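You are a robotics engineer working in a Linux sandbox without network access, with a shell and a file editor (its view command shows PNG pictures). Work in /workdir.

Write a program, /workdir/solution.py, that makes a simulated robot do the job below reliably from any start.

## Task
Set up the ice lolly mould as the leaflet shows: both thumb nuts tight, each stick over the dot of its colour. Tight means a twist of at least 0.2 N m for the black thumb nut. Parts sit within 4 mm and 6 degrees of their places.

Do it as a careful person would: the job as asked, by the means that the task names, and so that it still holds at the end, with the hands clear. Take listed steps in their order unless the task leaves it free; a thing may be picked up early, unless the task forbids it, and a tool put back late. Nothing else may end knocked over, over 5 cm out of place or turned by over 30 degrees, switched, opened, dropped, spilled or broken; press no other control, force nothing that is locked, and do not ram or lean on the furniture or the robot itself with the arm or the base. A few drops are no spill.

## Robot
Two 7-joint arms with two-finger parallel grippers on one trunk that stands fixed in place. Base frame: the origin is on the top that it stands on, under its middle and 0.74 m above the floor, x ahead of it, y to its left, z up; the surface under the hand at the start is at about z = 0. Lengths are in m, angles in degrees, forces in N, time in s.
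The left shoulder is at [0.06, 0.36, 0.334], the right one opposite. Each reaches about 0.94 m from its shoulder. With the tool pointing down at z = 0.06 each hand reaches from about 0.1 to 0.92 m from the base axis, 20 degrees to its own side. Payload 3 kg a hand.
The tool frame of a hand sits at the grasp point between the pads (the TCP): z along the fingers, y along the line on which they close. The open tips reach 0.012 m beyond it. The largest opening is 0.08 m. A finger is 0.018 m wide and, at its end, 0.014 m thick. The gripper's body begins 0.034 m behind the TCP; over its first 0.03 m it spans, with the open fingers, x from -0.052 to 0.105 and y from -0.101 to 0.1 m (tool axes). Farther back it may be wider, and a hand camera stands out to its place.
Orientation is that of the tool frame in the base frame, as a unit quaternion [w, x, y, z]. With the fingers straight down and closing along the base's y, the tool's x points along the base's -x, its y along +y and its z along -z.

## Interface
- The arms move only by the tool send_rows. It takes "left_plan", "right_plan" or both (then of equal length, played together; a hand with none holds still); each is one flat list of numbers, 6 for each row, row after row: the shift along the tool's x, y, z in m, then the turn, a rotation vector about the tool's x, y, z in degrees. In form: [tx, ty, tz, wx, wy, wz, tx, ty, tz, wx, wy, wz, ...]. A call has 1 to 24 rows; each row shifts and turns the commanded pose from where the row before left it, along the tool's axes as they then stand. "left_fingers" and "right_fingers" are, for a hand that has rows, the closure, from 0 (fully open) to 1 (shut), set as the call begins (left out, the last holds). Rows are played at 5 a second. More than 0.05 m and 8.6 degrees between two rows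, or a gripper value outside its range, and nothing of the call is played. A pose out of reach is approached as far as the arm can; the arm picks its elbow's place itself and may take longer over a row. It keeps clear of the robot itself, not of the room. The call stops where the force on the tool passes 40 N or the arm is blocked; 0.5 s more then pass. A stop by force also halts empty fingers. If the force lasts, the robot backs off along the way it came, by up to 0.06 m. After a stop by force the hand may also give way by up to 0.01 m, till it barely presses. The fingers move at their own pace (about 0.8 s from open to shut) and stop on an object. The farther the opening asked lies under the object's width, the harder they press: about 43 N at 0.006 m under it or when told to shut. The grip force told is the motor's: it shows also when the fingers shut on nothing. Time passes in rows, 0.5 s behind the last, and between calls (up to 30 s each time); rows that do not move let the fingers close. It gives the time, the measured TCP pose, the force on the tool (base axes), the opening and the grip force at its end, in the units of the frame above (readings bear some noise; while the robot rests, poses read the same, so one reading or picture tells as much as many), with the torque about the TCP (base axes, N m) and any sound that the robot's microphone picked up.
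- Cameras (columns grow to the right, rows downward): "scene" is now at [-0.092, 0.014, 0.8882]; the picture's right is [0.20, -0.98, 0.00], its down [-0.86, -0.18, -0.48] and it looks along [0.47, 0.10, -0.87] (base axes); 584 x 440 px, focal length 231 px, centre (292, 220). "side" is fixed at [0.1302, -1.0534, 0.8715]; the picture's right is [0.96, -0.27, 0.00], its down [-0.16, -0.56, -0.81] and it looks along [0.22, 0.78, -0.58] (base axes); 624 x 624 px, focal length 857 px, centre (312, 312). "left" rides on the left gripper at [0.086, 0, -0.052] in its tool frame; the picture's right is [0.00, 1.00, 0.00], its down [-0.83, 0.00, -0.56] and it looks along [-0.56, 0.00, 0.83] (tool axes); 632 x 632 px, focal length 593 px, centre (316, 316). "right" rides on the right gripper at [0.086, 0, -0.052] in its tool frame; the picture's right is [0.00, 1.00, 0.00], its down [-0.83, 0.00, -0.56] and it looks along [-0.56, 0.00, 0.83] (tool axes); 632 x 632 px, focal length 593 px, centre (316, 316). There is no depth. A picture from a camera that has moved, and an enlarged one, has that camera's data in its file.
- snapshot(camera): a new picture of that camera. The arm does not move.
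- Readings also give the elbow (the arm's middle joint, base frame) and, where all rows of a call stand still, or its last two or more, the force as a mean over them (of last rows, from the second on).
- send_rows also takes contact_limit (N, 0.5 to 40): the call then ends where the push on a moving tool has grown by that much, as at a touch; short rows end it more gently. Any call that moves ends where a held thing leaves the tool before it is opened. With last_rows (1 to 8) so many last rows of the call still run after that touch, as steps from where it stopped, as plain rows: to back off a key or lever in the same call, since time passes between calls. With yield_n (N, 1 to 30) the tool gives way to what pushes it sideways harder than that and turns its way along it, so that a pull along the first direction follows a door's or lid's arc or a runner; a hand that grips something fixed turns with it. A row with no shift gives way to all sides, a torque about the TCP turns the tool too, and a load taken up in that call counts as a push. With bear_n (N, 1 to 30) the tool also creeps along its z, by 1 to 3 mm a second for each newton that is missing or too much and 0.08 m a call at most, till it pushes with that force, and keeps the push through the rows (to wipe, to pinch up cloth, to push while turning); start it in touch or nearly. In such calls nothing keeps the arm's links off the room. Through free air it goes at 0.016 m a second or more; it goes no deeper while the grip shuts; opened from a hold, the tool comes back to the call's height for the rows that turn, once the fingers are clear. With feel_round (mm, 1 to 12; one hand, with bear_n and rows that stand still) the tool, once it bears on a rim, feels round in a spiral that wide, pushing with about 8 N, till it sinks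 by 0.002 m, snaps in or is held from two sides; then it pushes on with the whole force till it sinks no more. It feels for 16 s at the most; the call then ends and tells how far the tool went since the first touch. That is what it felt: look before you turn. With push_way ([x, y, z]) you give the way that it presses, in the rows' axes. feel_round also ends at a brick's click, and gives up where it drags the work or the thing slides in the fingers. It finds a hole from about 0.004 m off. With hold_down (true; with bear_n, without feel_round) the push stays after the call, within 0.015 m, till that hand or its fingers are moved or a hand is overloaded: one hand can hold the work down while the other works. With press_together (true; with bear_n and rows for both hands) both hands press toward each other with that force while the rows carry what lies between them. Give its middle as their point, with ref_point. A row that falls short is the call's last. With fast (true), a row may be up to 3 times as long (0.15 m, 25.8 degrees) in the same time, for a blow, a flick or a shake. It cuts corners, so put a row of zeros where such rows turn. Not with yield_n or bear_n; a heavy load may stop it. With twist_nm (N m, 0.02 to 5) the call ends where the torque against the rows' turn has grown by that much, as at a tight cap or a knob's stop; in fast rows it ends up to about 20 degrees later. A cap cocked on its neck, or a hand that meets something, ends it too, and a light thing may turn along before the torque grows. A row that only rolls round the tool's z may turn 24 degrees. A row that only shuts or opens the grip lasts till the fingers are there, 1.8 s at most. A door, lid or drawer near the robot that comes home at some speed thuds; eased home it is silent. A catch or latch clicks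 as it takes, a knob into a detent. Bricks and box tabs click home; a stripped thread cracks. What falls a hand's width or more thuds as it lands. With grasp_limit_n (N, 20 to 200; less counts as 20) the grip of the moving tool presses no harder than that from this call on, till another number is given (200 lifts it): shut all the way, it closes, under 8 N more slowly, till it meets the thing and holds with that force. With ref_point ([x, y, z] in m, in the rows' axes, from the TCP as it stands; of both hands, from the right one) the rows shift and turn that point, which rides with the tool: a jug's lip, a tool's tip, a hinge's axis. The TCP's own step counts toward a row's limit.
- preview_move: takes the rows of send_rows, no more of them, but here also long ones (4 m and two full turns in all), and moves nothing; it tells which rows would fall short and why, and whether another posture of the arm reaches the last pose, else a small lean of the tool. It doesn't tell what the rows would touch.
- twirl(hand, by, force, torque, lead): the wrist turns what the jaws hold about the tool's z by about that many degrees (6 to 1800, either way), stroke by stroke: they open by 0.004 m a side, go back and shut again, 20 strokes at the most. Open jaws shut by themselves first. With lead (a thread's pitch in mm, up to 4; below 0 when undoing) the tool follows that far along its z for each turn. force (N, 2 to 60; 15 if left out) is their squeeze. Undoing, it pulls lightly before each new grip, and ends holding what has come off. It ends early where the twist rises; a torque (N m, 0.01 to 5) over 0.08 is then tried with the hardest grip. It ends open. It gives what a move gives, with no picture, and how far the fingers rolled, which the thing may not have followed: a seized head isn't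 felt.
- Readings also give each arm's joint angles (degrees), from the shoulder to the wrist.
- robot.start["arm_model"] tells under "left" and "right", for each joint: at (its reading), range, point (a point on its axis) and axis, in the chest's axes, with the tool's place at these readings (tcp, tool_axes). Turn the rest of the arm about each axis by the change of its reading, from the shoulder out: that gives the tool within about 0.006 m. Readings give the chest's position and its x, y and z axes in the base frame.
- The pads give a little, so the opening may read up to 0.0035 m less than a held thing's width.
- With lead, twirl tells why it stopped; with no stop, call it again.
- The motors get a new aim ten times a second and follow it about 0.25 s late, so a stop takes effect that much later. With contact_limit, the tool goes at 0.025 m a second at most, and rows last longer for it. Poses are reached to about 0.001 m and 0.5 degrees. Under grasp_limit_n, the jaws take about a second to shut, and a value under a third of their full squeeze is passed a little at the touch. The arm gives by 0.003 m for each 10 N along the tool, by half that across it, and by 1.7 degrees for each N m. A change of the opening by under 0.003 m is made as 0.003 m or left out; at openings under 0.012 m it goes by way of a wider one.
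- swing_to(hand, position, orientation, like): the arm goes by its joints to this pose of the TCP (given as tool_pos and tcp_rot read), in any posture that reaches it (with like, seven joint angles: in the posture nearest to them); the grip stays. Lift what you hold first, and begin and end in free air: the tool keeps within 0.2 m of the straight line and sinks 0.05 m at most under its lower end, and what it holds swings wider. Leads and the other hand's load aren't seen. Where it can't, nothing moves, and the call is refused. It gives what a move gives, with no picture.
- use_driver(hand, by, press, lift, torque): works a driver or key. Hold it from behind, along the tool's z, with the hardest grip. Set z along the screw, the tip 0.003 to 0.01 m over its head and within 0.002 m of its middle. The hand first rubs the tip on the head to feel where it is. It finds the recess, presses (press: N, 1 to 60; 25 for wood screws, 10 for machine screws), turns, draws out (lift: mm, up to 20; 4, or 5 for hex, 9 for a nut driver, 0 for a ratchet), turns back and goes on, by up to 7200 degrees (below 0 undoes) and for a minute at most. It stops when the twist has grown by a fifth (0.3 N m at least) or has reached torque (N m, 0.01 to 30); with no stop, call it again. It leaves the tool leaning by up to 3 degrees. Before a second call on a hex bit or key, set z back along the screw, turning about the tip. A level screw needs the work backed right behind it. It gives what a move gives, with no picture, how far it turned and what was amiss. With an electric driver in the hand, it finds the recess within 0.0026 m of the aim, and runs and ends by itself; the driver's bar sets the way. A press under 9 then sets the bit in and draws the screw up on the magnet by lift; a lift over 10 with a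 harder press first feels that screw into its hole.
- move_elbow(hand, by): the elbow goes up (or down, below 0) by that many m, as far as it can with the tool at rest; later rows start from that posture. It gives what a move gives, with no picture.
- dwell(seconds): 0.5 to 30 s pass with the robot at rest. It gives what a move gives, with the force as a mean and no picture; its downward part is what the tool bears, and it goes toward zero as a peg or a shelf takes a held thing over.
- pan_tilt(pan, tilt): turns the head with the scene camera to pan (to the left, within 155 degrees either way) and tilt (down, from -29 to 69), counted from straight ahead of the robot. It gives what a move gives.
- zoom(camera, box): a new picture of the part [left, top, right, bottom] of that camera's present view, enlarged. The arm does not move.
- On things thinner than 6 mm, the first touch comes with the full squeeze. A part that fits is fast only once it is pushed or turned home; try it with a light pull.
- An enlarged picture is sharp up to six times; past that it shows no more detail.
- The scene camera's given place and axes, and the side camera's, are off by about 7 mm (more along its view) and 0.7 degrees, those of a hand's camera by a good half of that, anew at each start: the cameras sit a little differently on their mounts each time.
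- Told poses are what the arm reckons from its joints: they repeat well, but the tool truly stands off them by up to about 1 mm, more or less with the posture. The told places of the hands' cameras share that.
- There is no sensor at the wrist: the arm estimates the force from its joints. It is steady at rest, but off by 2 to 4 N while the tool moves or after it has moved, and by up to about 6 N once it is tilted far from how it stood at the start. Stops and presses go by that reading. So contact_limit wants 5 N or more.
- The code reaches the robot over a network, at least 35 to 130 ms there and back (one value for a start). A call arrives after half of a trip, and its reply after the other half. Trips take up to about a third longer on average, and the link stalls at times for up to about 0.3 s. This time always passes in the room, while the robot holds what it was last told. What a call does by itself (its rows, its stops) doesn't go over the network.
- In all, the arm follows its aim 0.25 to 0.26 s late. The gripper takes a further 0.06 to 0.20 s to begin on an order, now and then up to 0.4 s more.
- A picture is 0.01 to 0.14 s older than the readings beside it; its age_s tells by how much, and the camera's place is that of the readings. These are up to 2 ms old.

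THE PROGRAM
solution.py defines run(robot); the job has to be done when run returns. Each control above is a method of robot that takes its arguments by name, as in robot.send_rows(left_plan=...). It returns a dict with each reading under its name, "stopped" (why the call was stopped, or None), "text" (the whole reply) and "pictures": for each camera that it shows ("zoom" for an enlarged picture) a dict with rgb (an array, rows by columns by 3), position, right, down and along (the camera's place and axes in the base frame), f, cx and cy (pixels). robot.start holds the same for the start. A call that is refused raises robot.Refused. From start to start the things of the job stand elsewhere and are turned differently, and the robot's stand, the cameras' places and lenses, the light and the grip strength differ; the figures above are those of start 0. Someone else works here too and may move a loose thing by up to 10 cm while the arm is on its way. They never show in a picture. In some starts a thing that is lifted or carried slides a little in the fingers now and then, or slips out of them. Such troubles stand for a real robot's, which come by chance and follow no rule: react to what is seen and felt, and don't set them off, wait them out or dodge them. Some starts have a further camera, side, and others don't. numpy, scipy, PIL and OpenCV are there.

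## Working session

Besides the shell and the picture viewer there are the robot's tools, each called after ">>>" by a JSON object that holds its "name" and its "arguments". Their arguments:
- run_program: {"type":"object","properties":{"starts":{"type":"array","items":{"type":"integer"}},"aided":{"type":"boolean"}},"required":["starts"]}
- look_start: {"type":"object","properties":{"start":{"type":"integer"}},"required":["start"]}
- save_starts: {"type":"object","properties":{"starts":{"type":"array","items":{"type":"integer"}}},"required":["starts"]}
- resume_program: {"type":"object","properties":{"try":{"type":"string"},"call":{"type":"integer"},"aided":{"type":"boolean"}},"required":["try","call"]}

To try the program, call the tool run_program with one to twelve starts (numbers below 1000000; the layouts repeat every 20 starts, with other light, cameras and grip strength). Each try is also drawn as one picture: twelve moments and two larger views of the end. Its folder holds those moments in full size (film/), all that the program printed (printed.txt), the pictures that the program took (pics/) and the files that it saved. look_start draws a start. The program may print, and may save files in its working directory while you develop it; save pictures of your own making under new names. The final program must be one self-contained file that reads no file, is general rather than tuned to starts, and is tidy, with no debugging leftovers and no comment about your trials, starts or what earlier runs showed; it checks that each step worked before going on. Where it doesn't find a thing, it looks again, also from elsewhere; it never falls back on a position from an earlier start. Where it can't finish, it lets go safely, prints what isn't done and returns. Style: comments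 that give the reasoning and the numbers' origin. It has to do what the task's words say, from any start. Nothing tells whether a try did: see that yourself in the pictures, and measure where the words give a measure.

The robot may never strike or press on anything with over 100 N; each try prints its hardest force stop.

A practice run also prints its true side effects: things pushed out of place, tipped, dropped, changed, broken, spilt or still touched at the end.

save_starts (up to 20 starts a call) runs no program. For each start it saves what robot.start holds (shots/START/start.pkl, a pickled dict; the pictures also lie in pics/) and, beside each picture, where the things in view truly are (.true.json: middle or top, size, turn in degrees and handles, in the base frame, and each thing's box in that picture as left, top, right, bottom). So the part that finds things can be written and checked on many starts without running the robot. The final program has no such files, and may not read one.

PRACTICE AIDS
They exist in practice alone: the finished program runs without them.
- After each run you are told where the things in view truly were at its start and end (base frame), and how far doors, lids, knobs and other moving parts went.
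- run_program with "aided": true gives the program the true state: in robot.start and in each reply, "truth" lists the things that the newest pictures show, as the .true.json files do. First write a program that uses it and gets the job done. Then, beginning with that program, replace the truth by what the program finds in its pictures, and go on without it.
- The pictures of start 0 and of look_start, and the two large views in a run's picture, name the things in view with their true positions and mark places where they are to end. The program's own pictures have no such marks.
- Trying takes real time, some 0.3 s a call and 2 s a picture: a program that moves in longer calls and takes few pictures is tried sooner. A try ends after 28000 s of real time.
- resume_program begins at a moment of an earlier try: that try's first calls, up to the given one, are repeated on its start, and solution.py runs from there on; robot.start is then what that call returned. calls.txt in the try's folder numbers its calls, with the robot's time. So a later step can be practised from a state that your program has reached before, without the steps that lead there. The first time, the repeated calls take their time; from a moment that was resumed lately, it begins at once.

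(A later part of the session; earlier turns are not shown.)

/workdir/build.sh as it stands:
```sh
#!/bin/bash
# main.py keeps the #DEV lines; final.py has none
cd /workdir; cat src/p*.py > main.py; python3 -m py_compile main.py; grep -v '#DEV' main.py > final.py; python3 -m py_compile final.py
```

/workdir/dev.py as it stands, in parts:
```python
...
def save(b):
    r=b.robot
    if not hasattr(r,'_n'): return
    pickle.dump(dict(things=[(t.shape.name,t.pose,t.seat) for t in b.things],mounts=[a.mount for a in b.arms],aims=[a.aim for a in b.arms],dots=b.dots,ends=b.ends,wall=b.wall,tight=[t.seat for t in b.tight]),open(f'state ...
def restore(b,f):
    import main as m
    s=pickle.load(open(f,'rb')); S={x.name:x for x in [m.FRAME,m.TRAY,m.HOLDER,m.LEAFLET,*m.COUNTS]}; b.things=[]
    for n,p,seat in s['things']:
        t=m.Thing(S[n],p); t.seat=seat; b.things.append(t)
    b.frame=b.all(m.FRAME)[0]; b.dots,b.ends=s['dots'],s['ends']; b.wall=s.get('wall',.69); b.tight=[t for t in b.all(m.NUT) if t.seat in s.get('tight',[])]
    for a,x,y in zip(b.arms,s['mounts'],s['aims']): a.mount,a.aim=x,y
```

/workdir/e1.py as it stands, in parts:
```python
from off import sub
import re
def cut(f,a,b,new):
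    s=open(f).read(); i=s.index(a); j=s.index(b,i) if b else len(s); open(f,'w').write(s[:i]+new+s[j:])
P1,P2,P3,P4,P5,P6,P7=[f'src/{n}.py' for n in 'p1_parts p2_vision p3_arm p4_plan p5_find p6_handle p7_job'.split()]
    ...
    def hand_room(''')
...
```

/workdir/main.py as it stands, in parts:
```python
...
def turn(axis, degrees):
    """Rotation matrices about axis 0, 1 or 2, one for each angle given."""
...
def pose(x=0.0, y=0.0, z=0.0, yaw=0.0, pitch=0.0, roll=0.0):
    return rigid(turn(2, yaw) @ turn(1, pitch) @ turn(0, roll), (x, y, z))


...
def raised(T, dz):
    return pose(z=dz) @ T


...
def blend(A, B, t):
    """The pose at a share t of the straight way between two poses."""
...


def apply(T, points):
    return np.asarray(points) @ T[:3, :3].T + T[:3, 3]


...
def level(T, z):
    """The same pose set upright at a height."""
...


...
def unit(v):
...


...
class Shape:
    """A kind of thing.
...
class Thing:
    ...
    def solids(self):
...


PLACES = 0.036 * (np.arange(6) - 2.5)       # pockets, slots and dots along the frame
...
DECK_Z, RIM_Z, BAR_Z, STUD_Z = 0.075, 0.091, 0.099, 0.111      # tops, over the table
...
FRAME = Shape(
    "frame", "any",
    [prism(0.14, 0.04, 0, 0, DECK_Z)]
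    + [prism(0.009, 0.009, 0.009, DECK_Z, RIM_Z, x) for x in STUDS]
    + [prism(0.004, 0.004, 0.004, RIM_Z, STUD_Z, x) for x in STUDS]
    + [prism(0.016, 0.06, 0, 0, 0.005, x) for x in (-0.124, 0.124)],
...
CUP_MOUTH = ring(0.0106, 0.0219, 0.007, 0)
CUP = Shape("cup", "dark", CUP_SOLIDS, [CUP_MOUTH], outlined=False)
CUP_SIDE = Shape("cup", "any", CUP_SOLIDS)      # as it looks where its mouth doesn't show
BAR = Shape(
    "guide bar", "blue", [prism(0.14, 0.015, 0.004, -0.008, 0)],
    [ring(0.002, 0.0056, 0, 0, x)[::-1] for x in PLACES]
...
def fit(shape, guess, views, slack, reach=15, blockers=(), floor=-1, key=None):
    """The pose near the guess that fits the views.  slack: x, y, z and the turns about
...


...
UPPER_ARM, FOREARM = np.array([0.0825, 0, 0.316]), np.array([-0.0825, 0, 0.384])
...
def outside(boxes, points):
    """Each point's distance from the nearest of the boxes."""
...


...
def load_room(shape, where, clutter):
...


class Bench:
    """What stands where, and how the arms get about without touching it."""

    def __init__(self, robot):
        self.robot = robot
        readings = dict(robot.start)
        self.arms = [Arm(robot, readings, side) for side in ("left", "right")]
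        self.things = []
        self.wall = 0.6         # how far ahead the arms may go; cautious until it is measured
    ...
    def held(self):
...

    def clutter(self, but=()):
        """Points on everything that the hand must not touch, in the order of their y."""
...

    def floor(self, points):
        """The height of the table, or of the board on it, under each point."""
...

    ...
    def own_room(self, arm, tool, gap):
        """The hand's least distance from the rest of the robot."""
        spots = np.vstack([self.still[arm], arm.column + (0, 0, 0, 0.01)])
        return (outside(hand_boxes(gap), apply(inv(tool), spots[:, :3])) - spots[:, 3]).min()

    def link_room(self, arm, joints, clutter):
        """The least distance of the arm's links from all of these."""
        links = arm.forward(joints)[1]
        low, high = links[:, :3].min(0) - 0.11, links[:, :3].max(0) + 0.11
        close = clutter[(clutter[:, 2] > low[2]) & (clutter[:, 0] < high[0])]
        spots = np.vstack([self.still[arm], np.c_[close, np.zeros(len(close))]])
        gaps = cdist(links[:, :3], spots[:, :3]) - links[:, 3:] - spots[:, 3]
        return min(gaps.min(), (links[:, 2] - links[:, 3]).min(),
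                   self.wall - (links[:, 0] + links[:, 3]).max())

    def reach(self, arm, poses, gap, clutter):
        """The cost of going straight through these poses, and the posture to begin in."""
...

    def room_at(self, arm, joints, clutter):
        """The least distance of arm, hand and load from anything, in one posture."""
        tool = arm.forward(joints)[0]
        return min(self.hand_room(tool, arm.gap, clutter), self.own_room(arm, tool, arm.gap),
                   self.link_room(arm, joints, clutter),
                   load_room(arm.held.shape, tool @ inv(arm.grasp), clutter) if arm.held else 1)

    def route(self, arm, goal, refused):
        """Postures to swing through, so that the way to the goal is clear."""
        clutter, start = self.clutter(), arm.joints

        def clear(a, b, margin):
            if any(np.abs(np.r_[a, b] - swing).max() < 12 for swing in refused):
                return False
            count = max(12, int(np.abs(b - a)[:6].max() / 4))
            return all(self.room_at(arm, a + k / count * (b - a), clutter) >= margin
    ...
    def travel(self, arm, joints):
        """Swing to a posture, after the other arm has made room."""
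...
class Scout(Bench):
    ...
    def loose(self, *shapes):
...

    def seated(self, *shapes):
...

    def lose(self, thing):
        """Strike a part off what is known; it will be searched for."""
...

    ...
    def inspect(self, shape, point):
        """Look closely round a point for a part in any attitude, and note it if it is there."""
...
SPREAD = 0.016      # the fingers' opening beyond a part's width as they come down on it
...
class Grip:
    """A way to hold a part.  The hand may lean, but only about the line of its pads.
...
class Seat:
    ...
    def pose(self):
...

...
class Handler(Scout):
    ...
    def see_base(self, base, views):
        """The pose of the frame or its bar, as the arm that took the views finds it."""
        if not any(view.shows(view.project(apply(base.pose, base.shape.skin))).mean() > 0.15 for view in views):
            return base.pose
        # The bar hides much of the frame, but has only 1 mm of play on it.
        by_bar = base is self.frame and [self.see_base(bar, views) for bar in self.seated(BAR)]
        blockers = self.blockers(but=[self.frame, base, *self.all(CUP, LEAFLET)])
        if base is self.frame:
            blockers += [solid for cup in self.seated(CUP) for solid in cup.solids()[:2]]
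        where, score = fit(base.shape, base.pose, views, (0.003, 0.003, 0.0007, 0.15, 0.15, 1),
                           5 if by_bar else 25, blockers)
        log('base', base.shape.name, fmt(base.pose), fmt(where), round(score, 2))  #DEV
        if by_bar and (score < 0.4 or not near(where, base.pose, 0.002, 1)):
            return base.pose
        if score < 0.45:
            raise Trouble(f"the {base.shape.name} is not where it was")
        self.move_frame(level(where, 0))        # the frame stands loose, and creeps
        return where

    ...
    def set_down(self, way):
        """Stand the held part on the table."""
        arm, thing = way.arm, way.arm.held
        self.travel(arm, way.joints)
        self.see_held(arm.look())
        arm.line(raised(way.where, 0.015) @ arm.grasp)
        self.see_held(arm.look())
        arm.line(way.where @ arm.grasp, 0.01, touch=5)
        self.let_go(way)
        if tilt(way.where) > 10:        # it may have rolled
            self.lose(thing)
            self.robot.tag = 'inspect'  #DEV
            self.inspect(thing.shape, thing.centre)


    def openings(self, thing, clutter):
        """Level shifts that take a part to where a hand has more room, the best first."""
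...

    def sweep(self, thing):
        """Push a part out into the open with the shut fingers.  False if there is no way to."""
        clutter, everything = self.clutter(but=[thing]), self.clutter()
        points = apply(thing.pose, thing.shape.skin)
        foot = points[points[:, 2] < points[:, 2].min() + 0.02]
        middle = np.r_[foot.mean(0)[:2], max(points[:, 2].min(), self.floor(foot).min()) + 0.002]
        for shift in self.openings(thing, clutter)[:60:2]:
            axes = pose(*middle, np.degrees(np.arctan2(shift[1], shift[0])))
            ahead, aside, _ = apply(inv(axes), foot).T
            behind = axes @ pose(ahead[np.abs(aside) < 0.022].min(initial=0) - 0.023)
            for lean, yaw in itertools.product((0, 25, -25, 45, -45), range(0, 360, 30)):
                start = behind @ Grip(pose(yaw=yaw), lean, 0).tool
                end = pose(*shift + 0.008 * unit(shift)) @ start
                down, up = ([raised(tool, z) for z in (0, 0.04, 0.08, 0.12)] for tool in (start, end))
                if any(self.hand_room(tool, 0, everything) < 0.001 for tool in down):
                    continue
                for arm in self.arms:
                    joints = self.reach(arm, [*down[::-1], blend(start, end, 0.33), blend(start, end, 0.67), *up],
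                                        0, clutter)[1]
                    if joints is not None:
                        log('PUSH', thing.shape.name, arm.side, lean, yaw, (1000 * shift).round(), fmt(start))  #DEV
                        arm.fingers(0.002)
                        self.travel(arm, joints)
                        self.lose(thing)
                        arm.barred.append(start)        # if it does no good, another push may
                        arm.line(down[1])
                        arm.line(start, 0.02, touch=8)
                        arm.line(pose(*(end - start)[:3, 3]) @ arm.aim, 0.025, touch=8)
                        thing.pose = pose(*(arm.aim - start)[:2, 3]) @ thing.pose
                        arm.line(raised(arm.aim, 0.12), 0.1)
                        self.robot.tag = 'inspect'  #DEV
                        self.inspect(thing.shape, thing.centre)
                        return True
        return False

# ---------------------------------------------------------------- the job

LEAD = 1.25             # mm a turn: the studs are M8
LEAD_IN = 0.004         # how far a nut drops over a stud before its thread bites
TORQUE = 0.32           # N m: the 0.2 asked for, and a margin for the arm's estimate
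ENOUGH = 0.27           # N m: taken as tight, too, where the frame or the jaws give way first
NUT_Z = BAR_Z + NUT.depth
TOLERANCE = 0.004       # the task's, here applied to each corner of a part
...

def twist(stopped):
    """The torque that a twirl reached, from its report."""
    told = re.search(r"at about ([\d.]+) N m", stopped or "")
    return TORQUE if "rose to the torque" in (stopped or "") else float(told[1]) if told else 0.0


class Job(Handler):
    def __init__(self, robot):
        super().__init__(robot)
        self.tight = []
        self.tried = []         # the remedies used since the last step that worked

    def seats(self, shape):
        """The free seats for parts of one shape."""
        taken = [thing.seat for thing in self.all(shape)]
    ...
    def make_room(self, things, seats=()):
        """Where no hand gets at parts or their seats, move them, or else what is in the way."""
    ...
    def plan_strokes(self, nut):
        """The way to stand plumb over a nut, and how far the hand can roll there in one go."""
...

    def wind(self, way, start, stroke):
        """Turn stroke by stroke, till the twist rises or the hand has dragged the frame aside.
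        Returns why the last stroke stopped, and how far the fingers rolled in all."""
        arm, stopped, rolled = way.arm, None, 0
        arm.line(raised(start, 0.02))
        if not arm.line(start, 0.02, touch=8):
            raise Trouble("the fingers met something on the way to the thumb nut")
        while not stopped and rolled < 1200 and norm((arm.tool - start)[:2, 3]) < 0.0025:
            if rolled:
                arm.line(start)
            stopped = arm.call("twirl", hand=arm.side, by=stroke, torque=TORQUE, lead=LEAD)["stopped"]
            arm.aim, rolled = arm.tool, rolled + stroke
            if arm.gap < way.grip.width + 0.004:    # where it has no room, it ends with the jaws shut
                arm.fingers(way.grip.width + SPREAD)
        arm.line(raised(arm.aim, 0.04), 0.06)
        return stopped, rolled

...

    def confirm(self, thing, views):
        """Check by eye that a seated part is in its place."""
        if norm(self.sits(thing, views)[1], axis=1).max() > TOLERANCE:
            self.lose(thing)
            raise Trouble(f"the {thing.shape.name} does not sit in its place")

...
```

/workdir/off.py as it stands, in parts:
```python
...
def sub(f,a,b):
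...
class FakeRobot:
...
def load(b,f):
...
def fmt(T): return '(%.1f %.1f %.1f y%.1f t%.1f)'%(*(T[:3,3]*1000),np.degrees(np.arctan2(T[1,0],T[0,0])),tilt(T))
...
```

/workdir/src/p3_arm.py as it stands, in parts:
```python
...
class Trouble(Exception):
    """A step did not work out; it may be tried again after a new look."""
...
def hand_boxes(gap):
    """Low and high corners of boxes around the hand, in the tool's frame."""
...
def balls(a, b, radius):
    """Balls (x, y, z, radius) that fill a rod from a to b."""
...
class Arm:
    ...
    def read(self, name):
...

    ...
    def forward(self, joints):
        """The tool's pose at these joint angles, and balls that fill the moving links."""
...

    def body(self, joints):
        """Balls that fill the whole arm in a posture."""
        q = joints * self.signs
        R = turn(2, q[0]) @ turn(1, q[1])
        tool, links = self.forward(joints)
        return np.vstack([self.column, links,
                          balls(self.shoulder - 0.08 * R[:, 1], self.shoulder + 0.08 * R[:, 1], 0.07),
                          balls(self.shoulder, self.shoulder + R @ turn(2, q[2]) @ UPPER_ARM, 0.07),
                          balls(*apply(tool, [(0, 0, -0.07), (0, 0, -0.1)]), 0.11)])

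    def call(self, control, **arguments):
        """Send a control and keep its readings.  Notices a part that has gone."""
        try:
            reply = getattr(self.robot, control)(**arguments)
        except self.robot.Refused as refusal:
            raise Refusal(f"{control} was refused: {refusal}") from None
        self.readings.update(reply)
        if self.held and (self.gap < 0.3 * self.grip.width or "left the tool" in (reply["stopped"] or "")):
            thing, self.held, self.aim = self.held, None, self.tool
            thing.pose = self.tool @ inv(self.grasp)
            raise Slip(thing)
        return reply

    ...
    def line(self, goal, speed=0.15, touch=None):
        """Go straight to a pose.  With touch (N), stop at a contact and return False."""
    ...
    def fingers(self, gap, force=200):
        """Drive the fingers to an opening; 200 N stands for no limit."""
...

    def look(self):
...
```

```bash
cd /workdir; for s in 58 45; do echo == $s; grep -e '^TT' -e 'twirl.*stopped' runs/025_start$s/log.txt | sed 's/, 0.056//; s/, 0.107//; s/  */ /g' | cut -c1-260; done
```

```text
== 58
 #160 401.0 (498) twirl l {'by': 150, 'torque': 0.32, 'lead': 1.25} p[0.286, -0.1226, 0.1124] F[0.7, 1.2, 0.4] g0.0406/0.0 q[19, 26, 45, 129, -32, 36, -79] !! fingers rolled: 85.0 strokes: 3 stopped: the twist at the wrist rose to the torque asked for
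TT open [0. 0.08 0.05] [1.5 0. 0.1] 0.1 109.4 [(4.0, [0.16, -0.132]), (172.0, [0.285, -0.123])]
TT shut [ 0.02 -0.06 -0.15] [3.1 0.8 1. ] 32.2 109.2 [(4.0, [0.16, -0.132]), (172.0, [0.285, -0.123])]
TT stopped in row 6 (left hand): the torque grew by the amount asked; the commanded pose is now the measured one
TT turned [-0.17 0.59 -0.16] [4.6 2.5 1.2] 32.0 105.4 [(4.0, [0.16, -0.132]), (172.0, [0.285, -0.123])]
TT dwell [-0.03 0.02 0.11] [ 2.7 0.1 -0.5] 31.8 105.5 [(4.0, [0.16, -0.132]), (172.0, [0.285, -0.123])]
TT open [-0.07 0.21 0.04] [ 2.2 0.6 -1.1] 0.1 105.5 [(4.0, [0.16, -0.132]), (172.0, [0.285, -0.123])]
TT open [0.03 0.1 0.15] [ 1.3 -0.1 1.2] 0.0 109.6 [(4.0, [0.16, -0.132]), (172.0, [0.285, -0.123])]
TT shut [0.08 0.07 0.07] [1.3 0. 1.6] 32.3 109.5 [(4.0, [0.16, -0.132]), (172.0, [0.285, -0.123])]
TT stopped in row 6 (left hand): the torque grew by the amount asked; the commanded pose is now the measured one
TT turned [0.19 0.29 0.11] [ 3.3 -0.5 0.2] 32.2 105.2 [(4.0, [0.16, -0.132]), (172.0, [0.285, -0.123])]
TT dwell [-0.2 0.64 -0.02] [2.7 1.7 1.6] 32.2 105.2 [(4.0, [0.16, -0.132]), (172.0, [0.285, -0.123])]
TT open [-0.1 0.33 0.15] [2.8 0.7 0.1] 0.1 105.2 [(4.0, [0.16, -0.132]), (172.0, [0.285, -0.123])]
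TT open [-0.15 0.21 0.05] [1.8 0.4 0.7] 0.0 49.2 [(4.0, [0.16, -0.132]), (172.0, [0.285, -0.123])]
TT shut [0. 0.22 0.14] [ 1.4 0.2 -0.4] 31.5 49.3 [(4.0, [0.16, -0.132]), (172.0, [0.285, -0.123])]
TT back [-0.03 0.28 -0.07] [ 2.4 -0.6 -0.5] 32.2 49.8 [(4.0, [0.16, -0.132]), (172.0, [0.285, -0.123])]
TT back [0.02 0.54 0. ] [3.4 2. 2.1] 31.6 50.9 [(4.0, [0.16, -0.132]), (172.0, [0.285, -0.123])]
TT back [ 0.03 0.16 -0.03] [0. 1.4 2.9] 32.2 52.0 [(4.0, [0.16, -0.132]), (172.0, [0.285, -0.123])]
TT back [-0.16 0.05 0.05] [ 1. -1.2 2.7] 32.5 53.0 [(4.0, [0.16, -0.132]), (172.0, [0.285, -0.123])]
TT back [-0.12 0.4 0.17] [ 2.3 0.1 -0.6] 32.4 57.2 [(4.0, [0.16, -0.132]), (172.0, [0.285, -0.123])]
TT back [-0.08 0.27 -0.13] [ 2. -0.6 -1.3] 31.9 60.8 [(4.0, [0.16, -0.132]), (174.0, [0.285, -0.123])]
TT back [-0.08 0.24 -0.22] [2.3 1.5 1.1] 32.1 64.8 [(4.0, [0.16, -0.132]), (177.0, [0.285, -0.123])]
TT back [-0.13 0.37 -0.15] [0.9 2.1 3.2] 31.8 68.8 [(4.0, [0.16, -0.132]), (-179.0, [0.285, -0.123])]
TT back [ 0.18 0.03 -0.14] [ 1.2 -0.6 1.3] 32.1 73.0 [(4.0, [0.16, -0.132]), (-175.0, [0.285, -0.123])]
TT back [ 0.21 0.44 -0.06] [ 2.3 -0.1 2.5] 31.8 77.1 [(4.0, [0.16, -0.132]), (-170.0, [0.285, -0.123])]
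TT back [0.14 0.08 0. ] [-0.5 2.1 3.4] 32.1 81.1 [(4.0, [0.16, -0.132]), (-167.0, [0.285, -0.123])]
TT back [ 0.18 0.31 -0.04] [3.2 0.3 0.7] 31.7 85.1 [(4.0, [0.16, -0.132]), (-162.0, [0.285, -0.123])]
TT back [-0.12 0.22 -0.02] [ 0.8 1.7 -0.2] 31.7 89.0 [(4.0, [0.16, -0.132]), (-159.0, [0.285, -0.123])]
TT back [ 0.15 0.44 -0.05] [ 3.5 -0.2 0.1] 32.2 93.1 [(4.0, [0.16, -0.132]), (-154.0, [0.285, -0.123])]
TT on [ 0.09 0.39 -0.01] [ 2.6 -0.1 0.3] 32.2 90.3 [(4.0, [0.16, -0.132]), (-157.0, [0.285, -0.123])]
TT on [0.11 0.23 0.05] [ 1.9 -0.3 -0.9] 32.1 87.2 [(4.0, [0.16, -0.132]), (-160.0, [0.285, -0.123])]
TT on [0.03 0.02 0.04] [0.1 1.1 0.6] 31.9 84.1 [(4.0, [0.16, -0.132]), (-163.0, [0.285, -0.123])]
TT on [ 0.06 0.37 -0.05] [0.9 0.5 1.9] 31.8 81.0 [(4.0, [0.16, -0.132]), (-167.0, [0.285, -0.123])]
TT on [-0.15 -0.01 0.04] [ 1.6 0.2 -0.8] 32.2 78.2 [(4.0, [0.16, -0.132]), (-169.0, [0.285, -0.123])]
TT on [-0.09 0.24 -0.02] [0.4 2.5 2.7] 31.9 75.2 [(4.0, [0.16, -0.132]), (-172.0, [0.285, -0.123])]
TT on [-0.06 -0.04 0.08] [1. 0.1 0.6] 32.1 72.3 [(4.0, [0.16, -0.132]), (-175.0, [0.285, -0.122])]
TT on [-0.29 -0.05 0.17] [0.7 0. 0.9] 31.7 69.5 [(4.0, [0.16, -0.132]), (-178.0, [0.285, -0.122])]
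TT on [-0.11 0.08 0.11] [ 1.9 0. -0.3] 32.3 66.4 [(4.0, [0.16, -0.132]), (179.0, [0.285, -0.122])]
TT on [-0.08 0.18 0.15] [0.5 1.1 0.1] 31.9 63.5 [(4.0, [0.16, -0.132]), (176.0, [0.285, -0.122])]
TT on [0.16 0.22 0.37] [ 2.3 -2.6 0.2] 31.6 60.9 [(4.0, [0.16, -0.132]), (174.0, [0.285, -0.122])]
TT on [0.03 0.3 0.28] [2.3 0.3 0.9] 31.6 57.9 [(4.0, [0.16, -0.132]), (171.0, [0.285, -0.123])]
TT on [0.2 0.5 0.43] [3.1 1.1 0.1] 32.1 54.9 [(4.0, [0.16, -0.132]), (168.0, [0.285, -0.123])]
TT on [0.05 0.18 0.45] [-0.4 2.5 0.4] 32.0 52.0 [(4.0, [0.16, -0.132]), (166.0, [0.286, -0.123])]
TT on [0.04 0.26 0.55] [ 1.5 -1.1 -1.1] 31.9 49.0 [(4.0, [0.16, -0.132]), (163.0, [0.286, -0.122])]
TT open [-0.03 0.23 0. ] [1.9 0.1 0.4] 0.1 48.3 [(4.0, [0.16, -0.132]), (163.0, [0.286, -0.122])]
== 45
 #171 426.6 (530) twirl r {'by': 150, 'torque': 0.32, 'lead': 1.25} p[0.3246, 0.1648, 0.1146] F[0.3, 0.6, 0.5] g0.0398/0.1 q[38, 28, 25, 119, -19, 37, -24] !! fingers rolled: 11.0 strokes: 2 stopped: the twist at the wrist rose to the torque asked for
TT open [-0.18 0.04 0.05] [0.6 0.5 1.2] 0.0 -67.6 [(-172.0, [0.2, 0.148]), (81.0, [0.325, 0.165])]
TT shut [-0.23 0.13 0.05] [ 2.1 -0.7 3.2] 32.2 -67.7 [(-172.0, [0.2, 0.148]), (81.0, [0.325, 0.165])]
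TT stopped in row 11 (right hand): the torque grew by the amount asked; the commanded pose is now the measured one
TT turned [-0.5 -0.19 -0.06] [0.6 0.8 1.3] 32.0 -77.1 [(-172.0, [0.2, 0.148]), (80.0, [0.325, 0.165])]
TT dwell [-0.52 0.42 0.14] [ 0.7 -0.4 2.5] 31.3 -76.9 [(-172.0, [0.2, 0.148]), (81.0, [0.325, 0.165])]
TT open [-0.41 0.05 0. ] [0.7 0.3 1.3] 0.0 -76.9 [(-172.0, [0.2, 0.148]), (81.0, [0.325, 0.165])]
TT open [0. 0.1 0.16] [1.1 0.2 0.9] 0.0 -67.2 [(-172.0, [0.2, 0.148]), (81.0, [0.325, 0.165])]
TT shut [ 0.15 -0.12 -0.02] [2.9 1.5 1.1] 31.8 -67.3 [(-173.0, [0.199, 0.148]), (80.0, [0.324, 0.164])]
TT stopped in row 11 (right hand): the torque grew by the amount asked; the commanded pose is now the measured one
TT turned [-0.12 0.15 0.08] [1.1 0. 1. ] 31.6 -76.4 [(-173.0, [0.199, 0.148]), (80.0, [0.324, 0.164])]
TT dwell [-0.3 0.52 0.19] [1.6 2.2 0. ] 32.0 -76.2 [(-173.0, [0.199, 0.148]), (81.0, [0.324, 0.164])]
TT open [-0.16 0.11 0.18] [0.7 0.9 0.2] 0.0 -76.0 [(-173.0, [0.199, 0.148]), (81.0, [0.324, 0.164])]
TT open [-0.31 -0.07 0.03] [0.3 1.1 0.1] 0.0 -127.1 [(-173.0, [0.199, 0.148]), (81.0, [0.324, 0.164])]
TT shut [-0.18 -0.03 0.1 ] [1.4 1.4 0.2] 32.1 -127.0 [(-173.0, [0.199, 0.148]), (81.0, [0.324, 0.164])]
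TT back [-0.19 -0.09 0.08] [0.1 0.4 2.8] 32.3 -126.4 [(-173.0, [0.199, 0.148]), (81.0, [0.324, 0.164])]
TT back [-0.3 -0.1 0.11] [-0.1 0.2 3.4] 31.7 -125.4 [(-173.0, [0.199, 0.148]), (81.0, [0.324, 0.164])]
TT back [-0.34 -0.07 0.12] [-1.1 -0.3 5.1] 32.1 -124.4 [(-173.0, [0.199, 0.148]), (81.0, [0.324, 0.164])]
TT back [-0.21 -0.03 0.01] [-0.7 0.7 4.3] 31.9 -123.5 [(-173.0, [0.199, 0.148]), (81.0, [0.324, 0.164])]
TT back [-0.09 -0.05 -0.13] [2. 0.8 3.9] 32.1 -119.7 [(-173.0, [0.199, 0.148]), (83.0, [0.324, 0.164])]
TT back [-0.18 0.17 0.04] [0.6 0.4 4.3] 31.5 -115.5 [(-173.0, [0.199, 0.148]), (87.0, [0.324, 0.164])]
TT back [-0.05 0.14 -0.03] [-0.9 -0.4 4.8] 32.1 -111.6 [(-173.0, [0.199, 0.148]), (91.0, [0.324, 0.164])]
TT back [-0.18 -0.23 -0.12] [2. 1.9 1.3] 32.1 -107.2 [(-173.0, [0.199, 0.148]), (95.0, [0.324, 0.164])]
TT back [-0.17 0. 0.01] [-1.1 -0.2 5.3] 31.9 -103.5 [(-173.0, [0.199, 0.148]), (99.0, [0.324, 0.164])]
TT back [-0.22 -0.1 0.11] [ 0.6 -0.2 4.1] 32.2 -99.5 [(-173.0, [0.199, 0.148]), (103.0, [0.324, 0.164])]
TT back [-0.24 -0.08 0.09] [0.4 0. 3.4] 31.9 -95.2 [(-173.0, [0.199, 0.148]), (108.0, [0.324, 0.164])]
TT back [-0.23 -0.11 0.05] [-0.9 -0.3 3. ] 32.4 -91.1 [(-173.0, [0.199, 0.148]), (111.0, [0.324, 0.164])]
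TT back [-0.26 0.02 0.09] [ 0.8 -0.6 4.7] 32.2 -87.1 [(-173.0, [0.199, 0.148]), (115.0, [0.324, 0.164])]
TT back [-0.24 0.12 -0.02] [0.4 0.3 3.8] 32.2 -83.4 [(-173.0, [0.199, 0.148]), (119.0, [0.324, 0.164])]
TT on [-0.18 -0.1 0.02] [ 0.4 -0.4 4. ] 31.8 -86.0 [(-173.0, [0.199, 0.148]), (116.0, [0.324, 0.164])]
TT on [-0.16 -0.02 0.12] [ 0.7 -0.8 4.4] 32.1 -89.0 [(-173.0, [0.199, 0.148]), (113.0, [0.324, 0.164])]
TT on [-0.07 0. 0.1 ] [-0.9 -0.5 2.5] 32.5 -92.1 [(-173.0, [0.199, 0.148]), (110.0, [0.324, 0.164])]
TT on [-0.04 -0.17 0.21] [-1.7 -0.2 3.3] 32.3 -95.1 [(-173.0, [0.199, 0.148]), (107.0, [0.324, 0.164])]
TT on [-0.02 -0.26 0.21] [-0.7 -0.8 4.4] 32.5 -98.1 [(-173.0, [0.199, 0.148]), (104.0, [0.324, 0.164])]
TT on [-0.13 -0.28 0.14] [-0.5 0.8 3.9] 32.0 -101.1 [(-173.0, [0.199, 0.148]), (101.0, [0.324, 0.164])]
TT on [-0.25 0.11 0.16] [-1.3 -0.6 5.5] 32.1 -104.4 [(-173.0, [0.199, 0.148]), (98.0, [0.324, 0.164])]
TT on [-0.12 -0.22 0.13] [-0.7 -1.5 5.3] 31.3 -107.2 [(-173.0, [0.199, 0.148]), (95.0, [0.324, 0.164])]
TT on [-0.18 0.33 0.16] [ 1. -0.7 5.1] 31.9 -110.0 [(-173.0, [0.199, 0.148]), (93.0, [0.324, 0.164])]
TT on [-0.26 -0.33 0.04] [0.2 1.7 1.7] 32.4 -113.1 [(-173.0, [0.199, 0.148]), (89.0, [0.324, 0.164])]
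TT on [-0.39 0.12 0.34] [1. 1. 3.] 31.6 -116.0 [(-173.0, [0.199, 0.148]), (87.0, [0.324, 0.164])]
TT on [-0.34 -0.01 0.4 ] [ 1.1 -1. 5.1] 31.9 -118.7 [(-173.0, [0.199, 0.148]), (84.0, [0.324, 0.164])]
TT on [-0.34 -0.1 0.48] [-0.5 -0.6 4.8] 31.5 -121.8 [(-173.0, [0.199, 0.148]), (81.0, [0.324, 0.164])]
TT on [-0.1 0.05 0.54] [-0.2 -0.5 4.7] 32.5 -124.5 [(-173.0, [0.199, 0.148]), (79.0, [0.324, 0.164])]
TT open [-0.19 0.06 0. ] [0.6 0.2 0.7] 0.0 -125.1 [(-173.0, [0.199, 0.148]), (79.0, [0.324, 0.164])]
```

```bash
cd /workdir; export OMP_NUM_THREADS=1; python3 - <<'E'
from off import *
import collections
D=collections.defaultdict(list)
for d in sorted(glob.glob('runs/024_*')):
    for f in sorted(glob.glob(d+'/snap*'))[::2]:
        r=pickle.load(open(f,'rb')); h=r['hand']
        if h in('left','right'):
            R=Rotation.from_quat(np.roll(r['read'][h+'_tcp_rot'],-1)).as_matrix()
            if R[2,2]<-.99: D[d[-2:],h].append(r['read'][h+'_ft_torque'][2])
for k,v in D.items(): print(k,len(v),np.round([np.mean(v),np.std(v),min(v),max(v)],2))
E
./sn 024_start58 260
```

```text
('43', 'right') 10 [-0.06  0.06 -0.18  0.03]
('43', 'left') 7 [-0.    0.09 -0.17  0.12]
('45', 'right') 18 [ 0.07  0.1  -0.09  0.28]
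('45', 'left') 4 [-0.01  0.05 -0.07  0.06]
('51', 'right') 9 [ 0.02  0.1  -0.23  0.11]
('51', 'left') 20 [-0.03  0.09 -0.25  0.13]
('56', 'right') 16 [ 0.01  0.08 -0.15  0.22]
('56', 'left') 11 [ 0.05  0.08 -0.15  0.14]
('57', 'right') 18 [-0.09  0.11 -0.32  0.1 ]
('57', 'left') 18 [-0.13  0.08 -0.31  0.01]
('58', 'left') 39 [ 0.01  0.09 -0.29  0.14]
```

View /workdir/v/a.png

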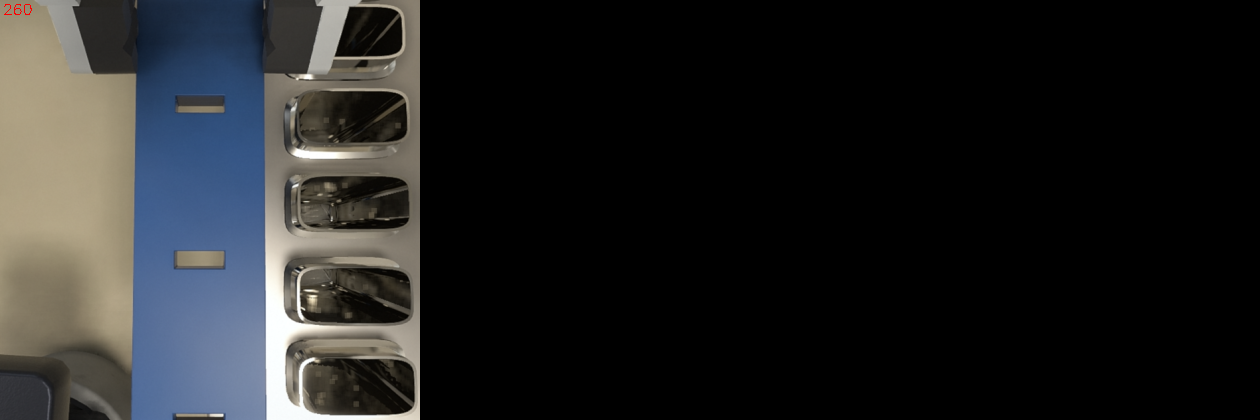

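```bash
cd /workdir && cat > e2.py <<'E'
from e1 import *
sub(P1,'''BAR = Shape(
''','''FILLED = Shape("frame", "any", FRAME.solids,    # with its cups, which cover the pockets
               FRAME.rims[:1] + [CUP_MOUTH + (x, 0, RIM_Z) for x in PLACES], outlined=False)
BAR = Shape(
''')
sub(P6,'''        if base is self.frame:
            blockers += [solid for cup in self.seated(CUP) for solid in cup.solids()[:2]]
        where, score = fit(base.shape, base.pose,''','''        shape = FILLED if base is self.frame and len(self.seated(CUP)) == len(PLACES) else base.shape
        if shape is FRAME:
            blockers += [solid for cup in self.seated(CUP) for solid in cup.solids()[:2]]
        where, score = fit(shape, base.pose,''')
cut(P4,'    def room_at(','    def route(','''    def room_at(self, arm, joints, clutter):
        """The least distance of arm, hand and load from anything, in one posture."""
        tool = arm.forward(joints)[0]
        rooms = [self.hand_room(tool, arm.gap, clutter), self.own_room(arm, tool, arm.gap),
                 self.link_room(arm, joints, clutter)]
        if arm.held:        # the robot keeps clear of itself, but knows nothing of its load
            shape, where = arm.held.shape, tool @ inv(arm.grasp)
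            rooms += [load_room(shape, where, clutter),
                      ball_room(shape.box[None], where, self.still[arm], arm.upper(joints))]
        return min(rooms)

''')
cut(P4,'        spots = np.vstack([self.still[arm], arm.column','    def link_room','''        return ball_room(hand_boxes(gap), tool, self.still[arm], arm.column + (0, 0, 0, 0.01))

''')
sub(P4,'''class Bench:''','''def ball_room(boxes, where, *groups):
    """The least distance of boxes from some groups of balls."""
    spots = np.vstack(groups)
    return (outside(boxes, apply(inv(where), spots[:, :3])) - spots[:, 3]).min()


class Bench:''')
cut(P3,'    def body(','    def call(','''    def upper(self, joints):
        """Balls that fill the arm from its foot to its elbow."""
        q = joints * self.signs
        R = turn(2, q[0]) @ turn(1, q[1])
        return np.vstack([self.column, balls(self.shoulder - 0.08 * R[:, 1], self.shoulder + 0.08 * R[:, 1], 0.07),
                          balls(self.shoulder, self.shoulder + R @ turn(2, q[2]) @ UPPER_ARM, 0.07)])

    def body(self, joints):
        """Balls that fill the whole arm."""
        tool, links = self.forward(joints)
        return np.vstack([self.upper(joints), links, balls(*apply(tool, [(0, 0, -0.07), (0, 0, -0.1)]), 0.11)])

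''')
sub(P1,'import re\n','')
sub(P7,'''ENOUGH = 0.27           # N m: taken as tight, too, where the frame or the jaws give way first
''','')
cut(P7,'def twist(','class Job','')
cut(P7,'    def wind(','    def confirm(','''    def straddle(self, nut, way):
        """Centre the open fingers over a nut's stud by eye, and bring them down round it."""
        self.see_base(self.frame, [way.arm.look()])
        start = level(nut.pose, NUT_Z + 0.001) @ way.grip.tool
        way.arm.line(raised(start, 0.02))
        if not way.arm.line(start, 0.02, touch=8):
            raise Trouble("the fingers met something on the way to the thumb nut")

    def wind(self, nut, way, stroke):
        """Turn stroke by stroke, till the twist rises or the hand has dragged the frame aside."""
        arm, start = way.arm, way.arm.aim
        for _ in range(1200 // stroke):
            arm.line(start)
            stopped = arm.call("twirl", hand=arm.side, by=stroke, torque=TORQUE, lead=LEAD)["stopped"]
            arm.aim = arm.tool
            if arm.gap < way.grip.width + 0.004:    # where it has no room, it ends with the jaws shut
                arm.fingers(way.grip.width + SPREAD)
            if stopped and "nothing" in stopped:
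                self.lose(nut)
                raise Trouble("the thumb nut is not on its stud")
            if stopped and "rose to the torque" not in stopped and "too hard" not in stopped:
                arm.barred += [way.low @ pose(yaw=roll) for roll in range(-30, 31, 15)]
                raise Trouble(f"the thumb nut could not be turned: {stopped}")
            if stopped or norm((arm.tool - start)[:2, 3]) > 0.0025:
                return

    def bears_torque(self, way):
        """Grip a nut hard and turn it on in steps; True once it holds against TORQUE.

        A reading scatters by 0.07 N m, about what a step adds once the nut bears on
        the bar.  So three are averaged, and set against steps with open fingers.
        """
        arm, start = way.arm, way.arm.aim

        def step():
            arm.line(arm.aim @ pose(yaw=3))
            return arm.read("ft_torque")[2]

        idle = np.mean([step() for _ in range(5)])
        arm.line(start)
        arm.fingers(0)
        twists = []
        while sum(twists[-3:]) / 3 < TORQUE and len(twists) < 11:
            twists.append(step() - idle)
        log('TWISTS', round(idle, 2), np.round(twists, 2))  #DEV
        arm.fingers(way.grip.width + SPREAD)
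        return sum(twists[-3:]) / 3 >= TORQUE

    def tighten(self, nut):
        """Run a nut down its stud until it is tight."""
        save(self)  #DEV
        way, stroke = self.plan_strokes(nut)
        if not way:
            self.make_room([nut])
            return
        arm = way.arm
        arm.fingers(way.grip.width + SPREAD)
        self.travel(arm, way.joints)
        # From the lead-in to the bar it is 8 mm, or 6.4 turns: two rounds, if none is cut short.
        for _ in range(12):
            self.straddle(nut, way)
            self.wind(nut, way, stroke)
            arm.line(raised(arm.aim, 0.04), 0.06)
            # Off the stud's axis, dragging the frame raises the twist too.  So centre anew.
            self.straddle(nut, way)
            tight = self.bears_torque(way)
            arm.line(raised(arm.aim, 0.04), 0.06)
            if tight:
                view = arm.look()
                nut.pose[2, 3] = NUT_Z
                self.see_base(self.frame, [view])
                self.confirm(nut, [view])
                self.tight.append(nut)
                return
        arm.barred.append(way.low)
        raise Trouble("the thumb nut does not get tight")

''')
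E
python3 e2.py && ./build.sh; grep -e '^INSPECT' -e '^PLAN' -e TROUB -e '^DET' runs/024_start43/log.txt | cut -c1-170 | head -20; grep STOCK runs/024_start43/log.txt | tail -1; cat t3.py; ls runs/024_start43 | grep -e state -e inspect
```

```text
PLAN cup right 0.0 0.0 0 0 2 (0.0 0.0 -11.0 y0.0 t0.0) (224.2 157.8 81.8 y79.0 t0.0)
PLAN cup left 0.0 0.0 0 0 4 (0.0 0.0 -11.0 y0.0 t0.0) (437.8 -44.0 82.1 y26.3 t0.0)
PLAN cup right 0.0 0.0 0 0 3 (0.0 0.0 -11.0 y0.0 t0.0) (457.5 22.0 81.8 y71.4 t0.0)
TROUBLE the cup slipped out of the fingers
INSPECT cup [484. 123.  20.] 3 (487.2 162.5 16.2 y101.4 t85.3) 0.84
PLAN cup right 1.1 0.0 0 0 3 (0.0 0.0 -11.0 y0.0 t0.0) (282.9 331.3 85.9 y89.8 t0.0)
PLAN cup right 1.1 0.2 0 0 1 (0.0 0.0 -11.0 y0.0 t0.0) (403.2 331.8 86.0 y90.2 t0.0)
PLAN cup left 2.8 0.0 0 0 5 (0.0 0.0 -11.0 y0.0 t0.0) (329.8 532.1 82.1 y74.4 t0.0)
TROUBLE no hand gets at the cup
TROUBLE no hand gets at the cup
TROUBLE no hand gets at the cup
TROUBLE no hand gets at the cup
TROUBLE no hand gets at the cup
TROUBLE no hand gets at the cup
TROUBLE no hand gets at the cup
TROUBLE no hand gets at the cup
STOCK leaflet(522.0 7.0 0.0 y0.0 t0.0) frame(219.9 17.0 0.0 y16.2 t0.0) guide bar(327.1 -361.5 37.9 y5.7 t0.0) thumb nut(225.6 -200.6 34.9 y60.8 t0.0) thumb nut(233.3 -280.2 34.9 y148.9 t0.0) pink stick(335.5 -240.0 107.0 y-84.5 t2.3) pink stick(415.0 -232.1 107.0 y-83.5 t2.9) yellow stick(330.0 -175.8 107.0 y-84.4 t0.6) yellow stick(408.9 -166.8 107.0 y-84.0 t0.5) green stick(341.2 -299.3 107.0 y-84.6 t2.2) green stick(419.4 -290.5 107.0 y-85.0 t1.1) cup(487.1 162.5 16.0 y83.7 t84.4) cup holder(343.7 331.3 20.5 y90.3 t0.0) tray(318.4 -272.8 20.7 y-84.3 t0.0)
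from off import *
run='runs/021_start31'
b=Job(FakeRobot(run)); dev.restore(b,sorted(glob.glob(run+'/state*'))[0]); dev._L=sys.stdout
class Go(BaseException): pass
def stop(*a,**k): raise Go
for a in b.arms: a.fingers=stop
for th in b.loose(): th.pose=b.settled(th.shape,th.pose)
for th in b.loose():
    t=time.time()
    try: print(b.sweep(th))
    except Go: pass
    print('   ',th.centre,round(time.time()-t,1))
    if 'yellow' in th.shape.name:
        try: print(b.put_aside(th,None,b.seats(th.shape)[0]))
        except Go: pass
snap0158_inspect.pkl
snap0161_inspect.pkl
snap0164_inspect.pkl
state0057.pkl
state0084.pkl
state0112.pkl
state0164.pkl
state0195.pkl
state0219.pkl
state0245.pkl
state0265.pkl
state0287.pkl
state0309.pkl
state0331.pkl
state0353.pkl
state0375.pkl
state0397.pkl
```

View /workdir/runs/024_start43/film.png

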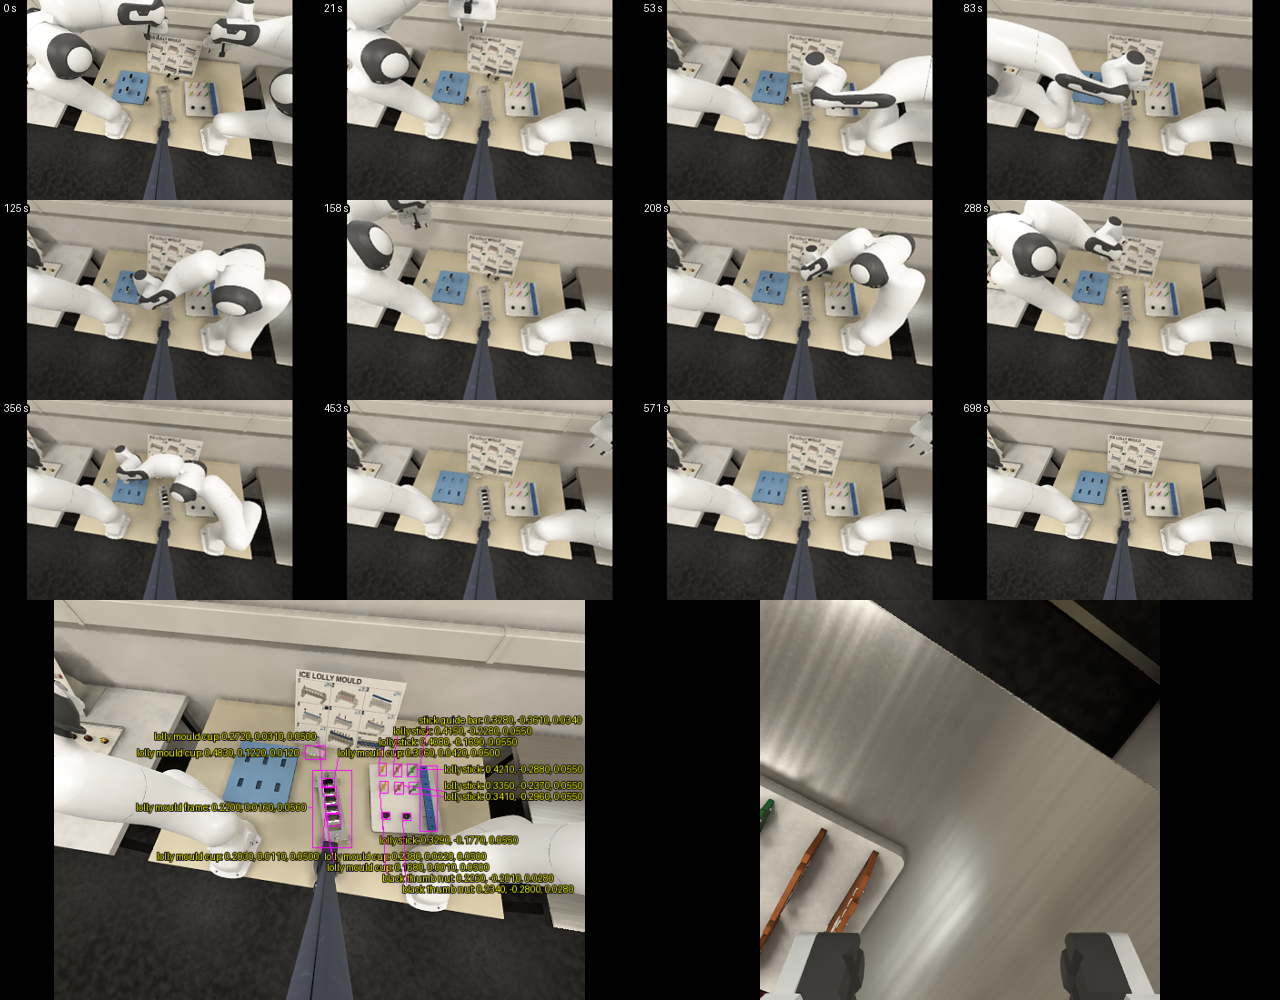

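```bash
cd /workdir && export OMP_NUM_THREADS=1; cat > t3.py <<'E'
from off import *
run='runs/024_start43'
b=Job(FakeRobot(run)); dev.restore(b,run+'/state0245.pkl'); dev._L=sys.stdout
class Go(BaseException): pass
def stop(*a,**k): raise Go
for a in b.arms: a.fingers=stop
th=b.loose(CUP)[0]
O=b.openings(th,b.clutter(but=[th])); print(len(O),[(1000*s[:2]).round().tolist() for s in O])
t=time.time()
try: print(b.sweep(th))
except Go: pass
print(time.time()-t)
E
python3 t3.py
```

```text
44 [[-52.0, 30.0], [-40.0, 0.0], [-39.0, -10.0], [-39.0, 10.0], [-58.0, 16.0], [-35.0, 20.0], [-35.0, -20.0], [-42.0, -42.0], [-30.0, -52.0], [-28.0, 28.0], [-28.0, -28.0], [-60.0, 0.0], [-52.0, -30.0], [-58.0, -16.0], [-40.0, -69.0], [-31.0, -116.0], [-26.0, -97.0], [-36.0, -135.0], [-21.0, -77.0], [-77.0, 21.0], [-20.0, -35.0], [-16.0, -58.0], [-57.0, -57.0], [-10.0, -39.0], [-50.0, -87.0], [-97.0, 26.0], [-80.0, 0.0], [-69.0, -40.0], [-77.0, -21.0], [-0.0, -60.0], [-0.0, -40.0], [-116.0, 31.0], [-0.0, -80.0], [-0.0, -100.0], [-0.0, -120.0], [-60.0, -104.0], [-0.0, -140.0], [-71.0, -71.0], [10.0, -39.0], [-100.0, 0.0], [-70.0, -121.0], [-87.0, -50.0], [-97.0, -26.0], [-85.0, -85.0]]
False
0.5259838104248047
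```

```bash
cd /workdir && export OMP_NUM_THREADS=1; cat > e2.py <<'E'
from e1 import *
sub(P6,'''            self.inspect(thing.shape, thing.centre)


    def openings''','''            self.inspect(thing.shape, thing.centre)

    def openings''')
cut(P6,'    def sweep(',None,'''    def sweep(self, thing):
        """Slide a part out into the open with the shut fingers: from behind, or where there
        is no room for that, by their rubber tips on its top.  False if there is no way to."""
        clutter, everything = self.clutter(but=[thing]), self.clutter()
        points = apply(thing.pose, thing.shape.skin)
        foot = points[points[:, 2] < points[:, 2].min() + 0.02]
        middle = np.r_[foot.mean(0)[:2], max(points[:, 2].min(), self.floor(foot).min()) + 0.002]
        for on_top, shift in itertools.product((False, True), self.openings(thing, clutter)[:60:2]):
            axes = pose(*middle, np.degrees(np.arctan2(shift[1], shift[0])))
            ahead, aside, _ = apply(inv(axes), foot).T
            tips = pose(*thing.centre) if on_top else axes @ pose(ahead[np.abs(aside) < 0.022].min(initial=0) - 0.023)
            for lean, yaw in itertools.product((0, 25, -25, 45, -45), range(0, 360, 30)):
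                start = tips @ Grip(pose(yaw=yaw), lean, 0).tool
                end = pose(*shift + 0.008 * unit(shift) * (not on_top)) @ start
                down, up = ([raised(tool, z) for z in (0, 0.05, 0.09, 0.12)] for tool in (start, end))
                if not on_top and any(self.hand_room(tool, 0, everything) < 0.001 for tool in down):
                    continue
                for arm in self.arms:
                    joints = self.reach(arm, [*down[::-1], blend(start, end, 0.33), blend(start, end, 0.67), *up],
                                        0, clutter)[1]
                    if joints is not None:
                        log('PUSH', thing.shape.name, arm.side, on_top, lean, yaw, (1000 * shift).round(), fmt(start))  #DEV
                        arm.fingers(0.002)
                        self.travel(arm, joints)
                        self.lose(thing)
                        arm.barred.append(start)        # if it does no good, another push may
                        arm.line(down[1])
                        arm.line(start, 0.01, touch=5)
                        arm.line(pose(*(end - start)[:3, 3]) @ arm.aim, 0.025, touch=12)
                        thing.pose = pose(*(arm.aim - start)[:2, 3]) @ thing.pose
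                        arm.line(raised(arm.aim, 0.12), 0.1)
                        self.robot.tag = 'inspect'  #DEV
                        self.inspect(thing.shape, thing.centre)
                        return True
        return False


''')
E
python3 e2.py && ./build.sh && python3 t3.py; cat sol_mess.py; head -3 runs/024_start43/calls.txt; sed -n '243,247p' runs/024_start43/calls.txt | cut -c1-150; W=150 ./ln 024_start43 243 246
```

```text
44 [[-52.0, 30.0], [-40.0, 0.0], [-39.0, -10.0], [-39.0, 10.0], [-58.0, 16.0], [-35.0, 20.0], [-35.0, -20.0], [-42.0, -42.0], [-30.0, -52.0], [-28.0, 28.0], [-28.0, -28.0], [-60.0, 0.0], [-52.0, -30.0], [-58.0, -16.0], [-40.0, -69.0], [-31.0, -116.0], [-26.0, -97.0], [-36.0, -135.0], [-21.0, -77.0], [-77.0, 21.0], [-20.0, -35.0], [-16.0, -58.0], [-57.0, -57.0], [-10.0, -39.0], [-50.0, -87.0], [-97.0, 26.0], [-80.0, 0.0], [-69.0, -40.0], [-77.0, -21.0], [-0.0, -60.0], [-0.0, -40.0], [-116.0, 31.0], [-0.0, -80.0], [-0.0, -100.0], [-0.0, -120.0], [-60.0, -104.0], [-0.0, -140.0], [-71.0, -71.0], [10.0, -39.0], [-100.0, 0.0], [-70.0, -121.0], [-87.0, -50.0], [-97.0, -26.0], [-85.0, -85.0]]
PUSH cup left True 0 0 [-52.  30.   0.] (482.6 121.9 24.0 y180.0 t180.0)
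0.5550425052642822
import sys,traceback,os,glob
os.environ['OMP_NUM_THREADS']='1'
sys.path.insert(0,'/workdir')
import main,dev
from main import *
def run(robot):
    robot=dev.Proxy(robot)
    b=Job(robot); dev.restore(b,sorted(glob.glob('/workdir/runs/021_start31/state*'))[0])
    for a in b.arms: a.aim=a.tool
    for th in b.loose(): th.pose=b.settled(th.shape,th.pose)
    for t in b.loose(NUT): t.seat=0
    b.tight=b.all(NUT)
    rv=b.review; n=[0]
    def review():
        n[0]+=1
        if n[0]>5: raise RuntimeError('enough')
        if n[0]>1: rv()
    b.review=review
    try:
        b.work(); b.leave(); print([u[0] for u in b.undone()])
    except Exception: dev.log('CRASH',traceback.format_exc()); print(traceback.format_exc()[-300:])
1 1.2 s send_rows
2 2.2 s send_rows
3 4.5 s swing_to
243 415.1 s send_rows
244 415.9 s send_rows
245 415.9 s snapshot
246 419.6 s swing_to
247 420.3 s send_rows
#243 415.1 rows l  p[0.3062 0.0404 0.2329] F[-1.7 -0.1 -1.8] g0.0542/0.1 q[48 -16 4 153 2 44 -113]
#244 415.9 rows l  p[0.3065 0.0402 0.2329] F[-1.9 -0.1 -1.6] g0.0542/0.2 q[48 -16 4 153 2 44 -113]
base frame (219.4 16.5 0.0 y16.6 t0.0) (219.1 16.5 -0.8 y16.5 t0.2) 0.89
sits cup (0.2 0.2 1.6 y0.0 t0.3) 1.8 0.91
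TROUBLE no hand gets at the cup
#246 419.6 swing_to l  p[0.3213 0.57 0.5288] F[-0.8 -2.1 -0.9] g0.0542/0.1 q[-26 -20 -1 110 -17 120 -32]
```

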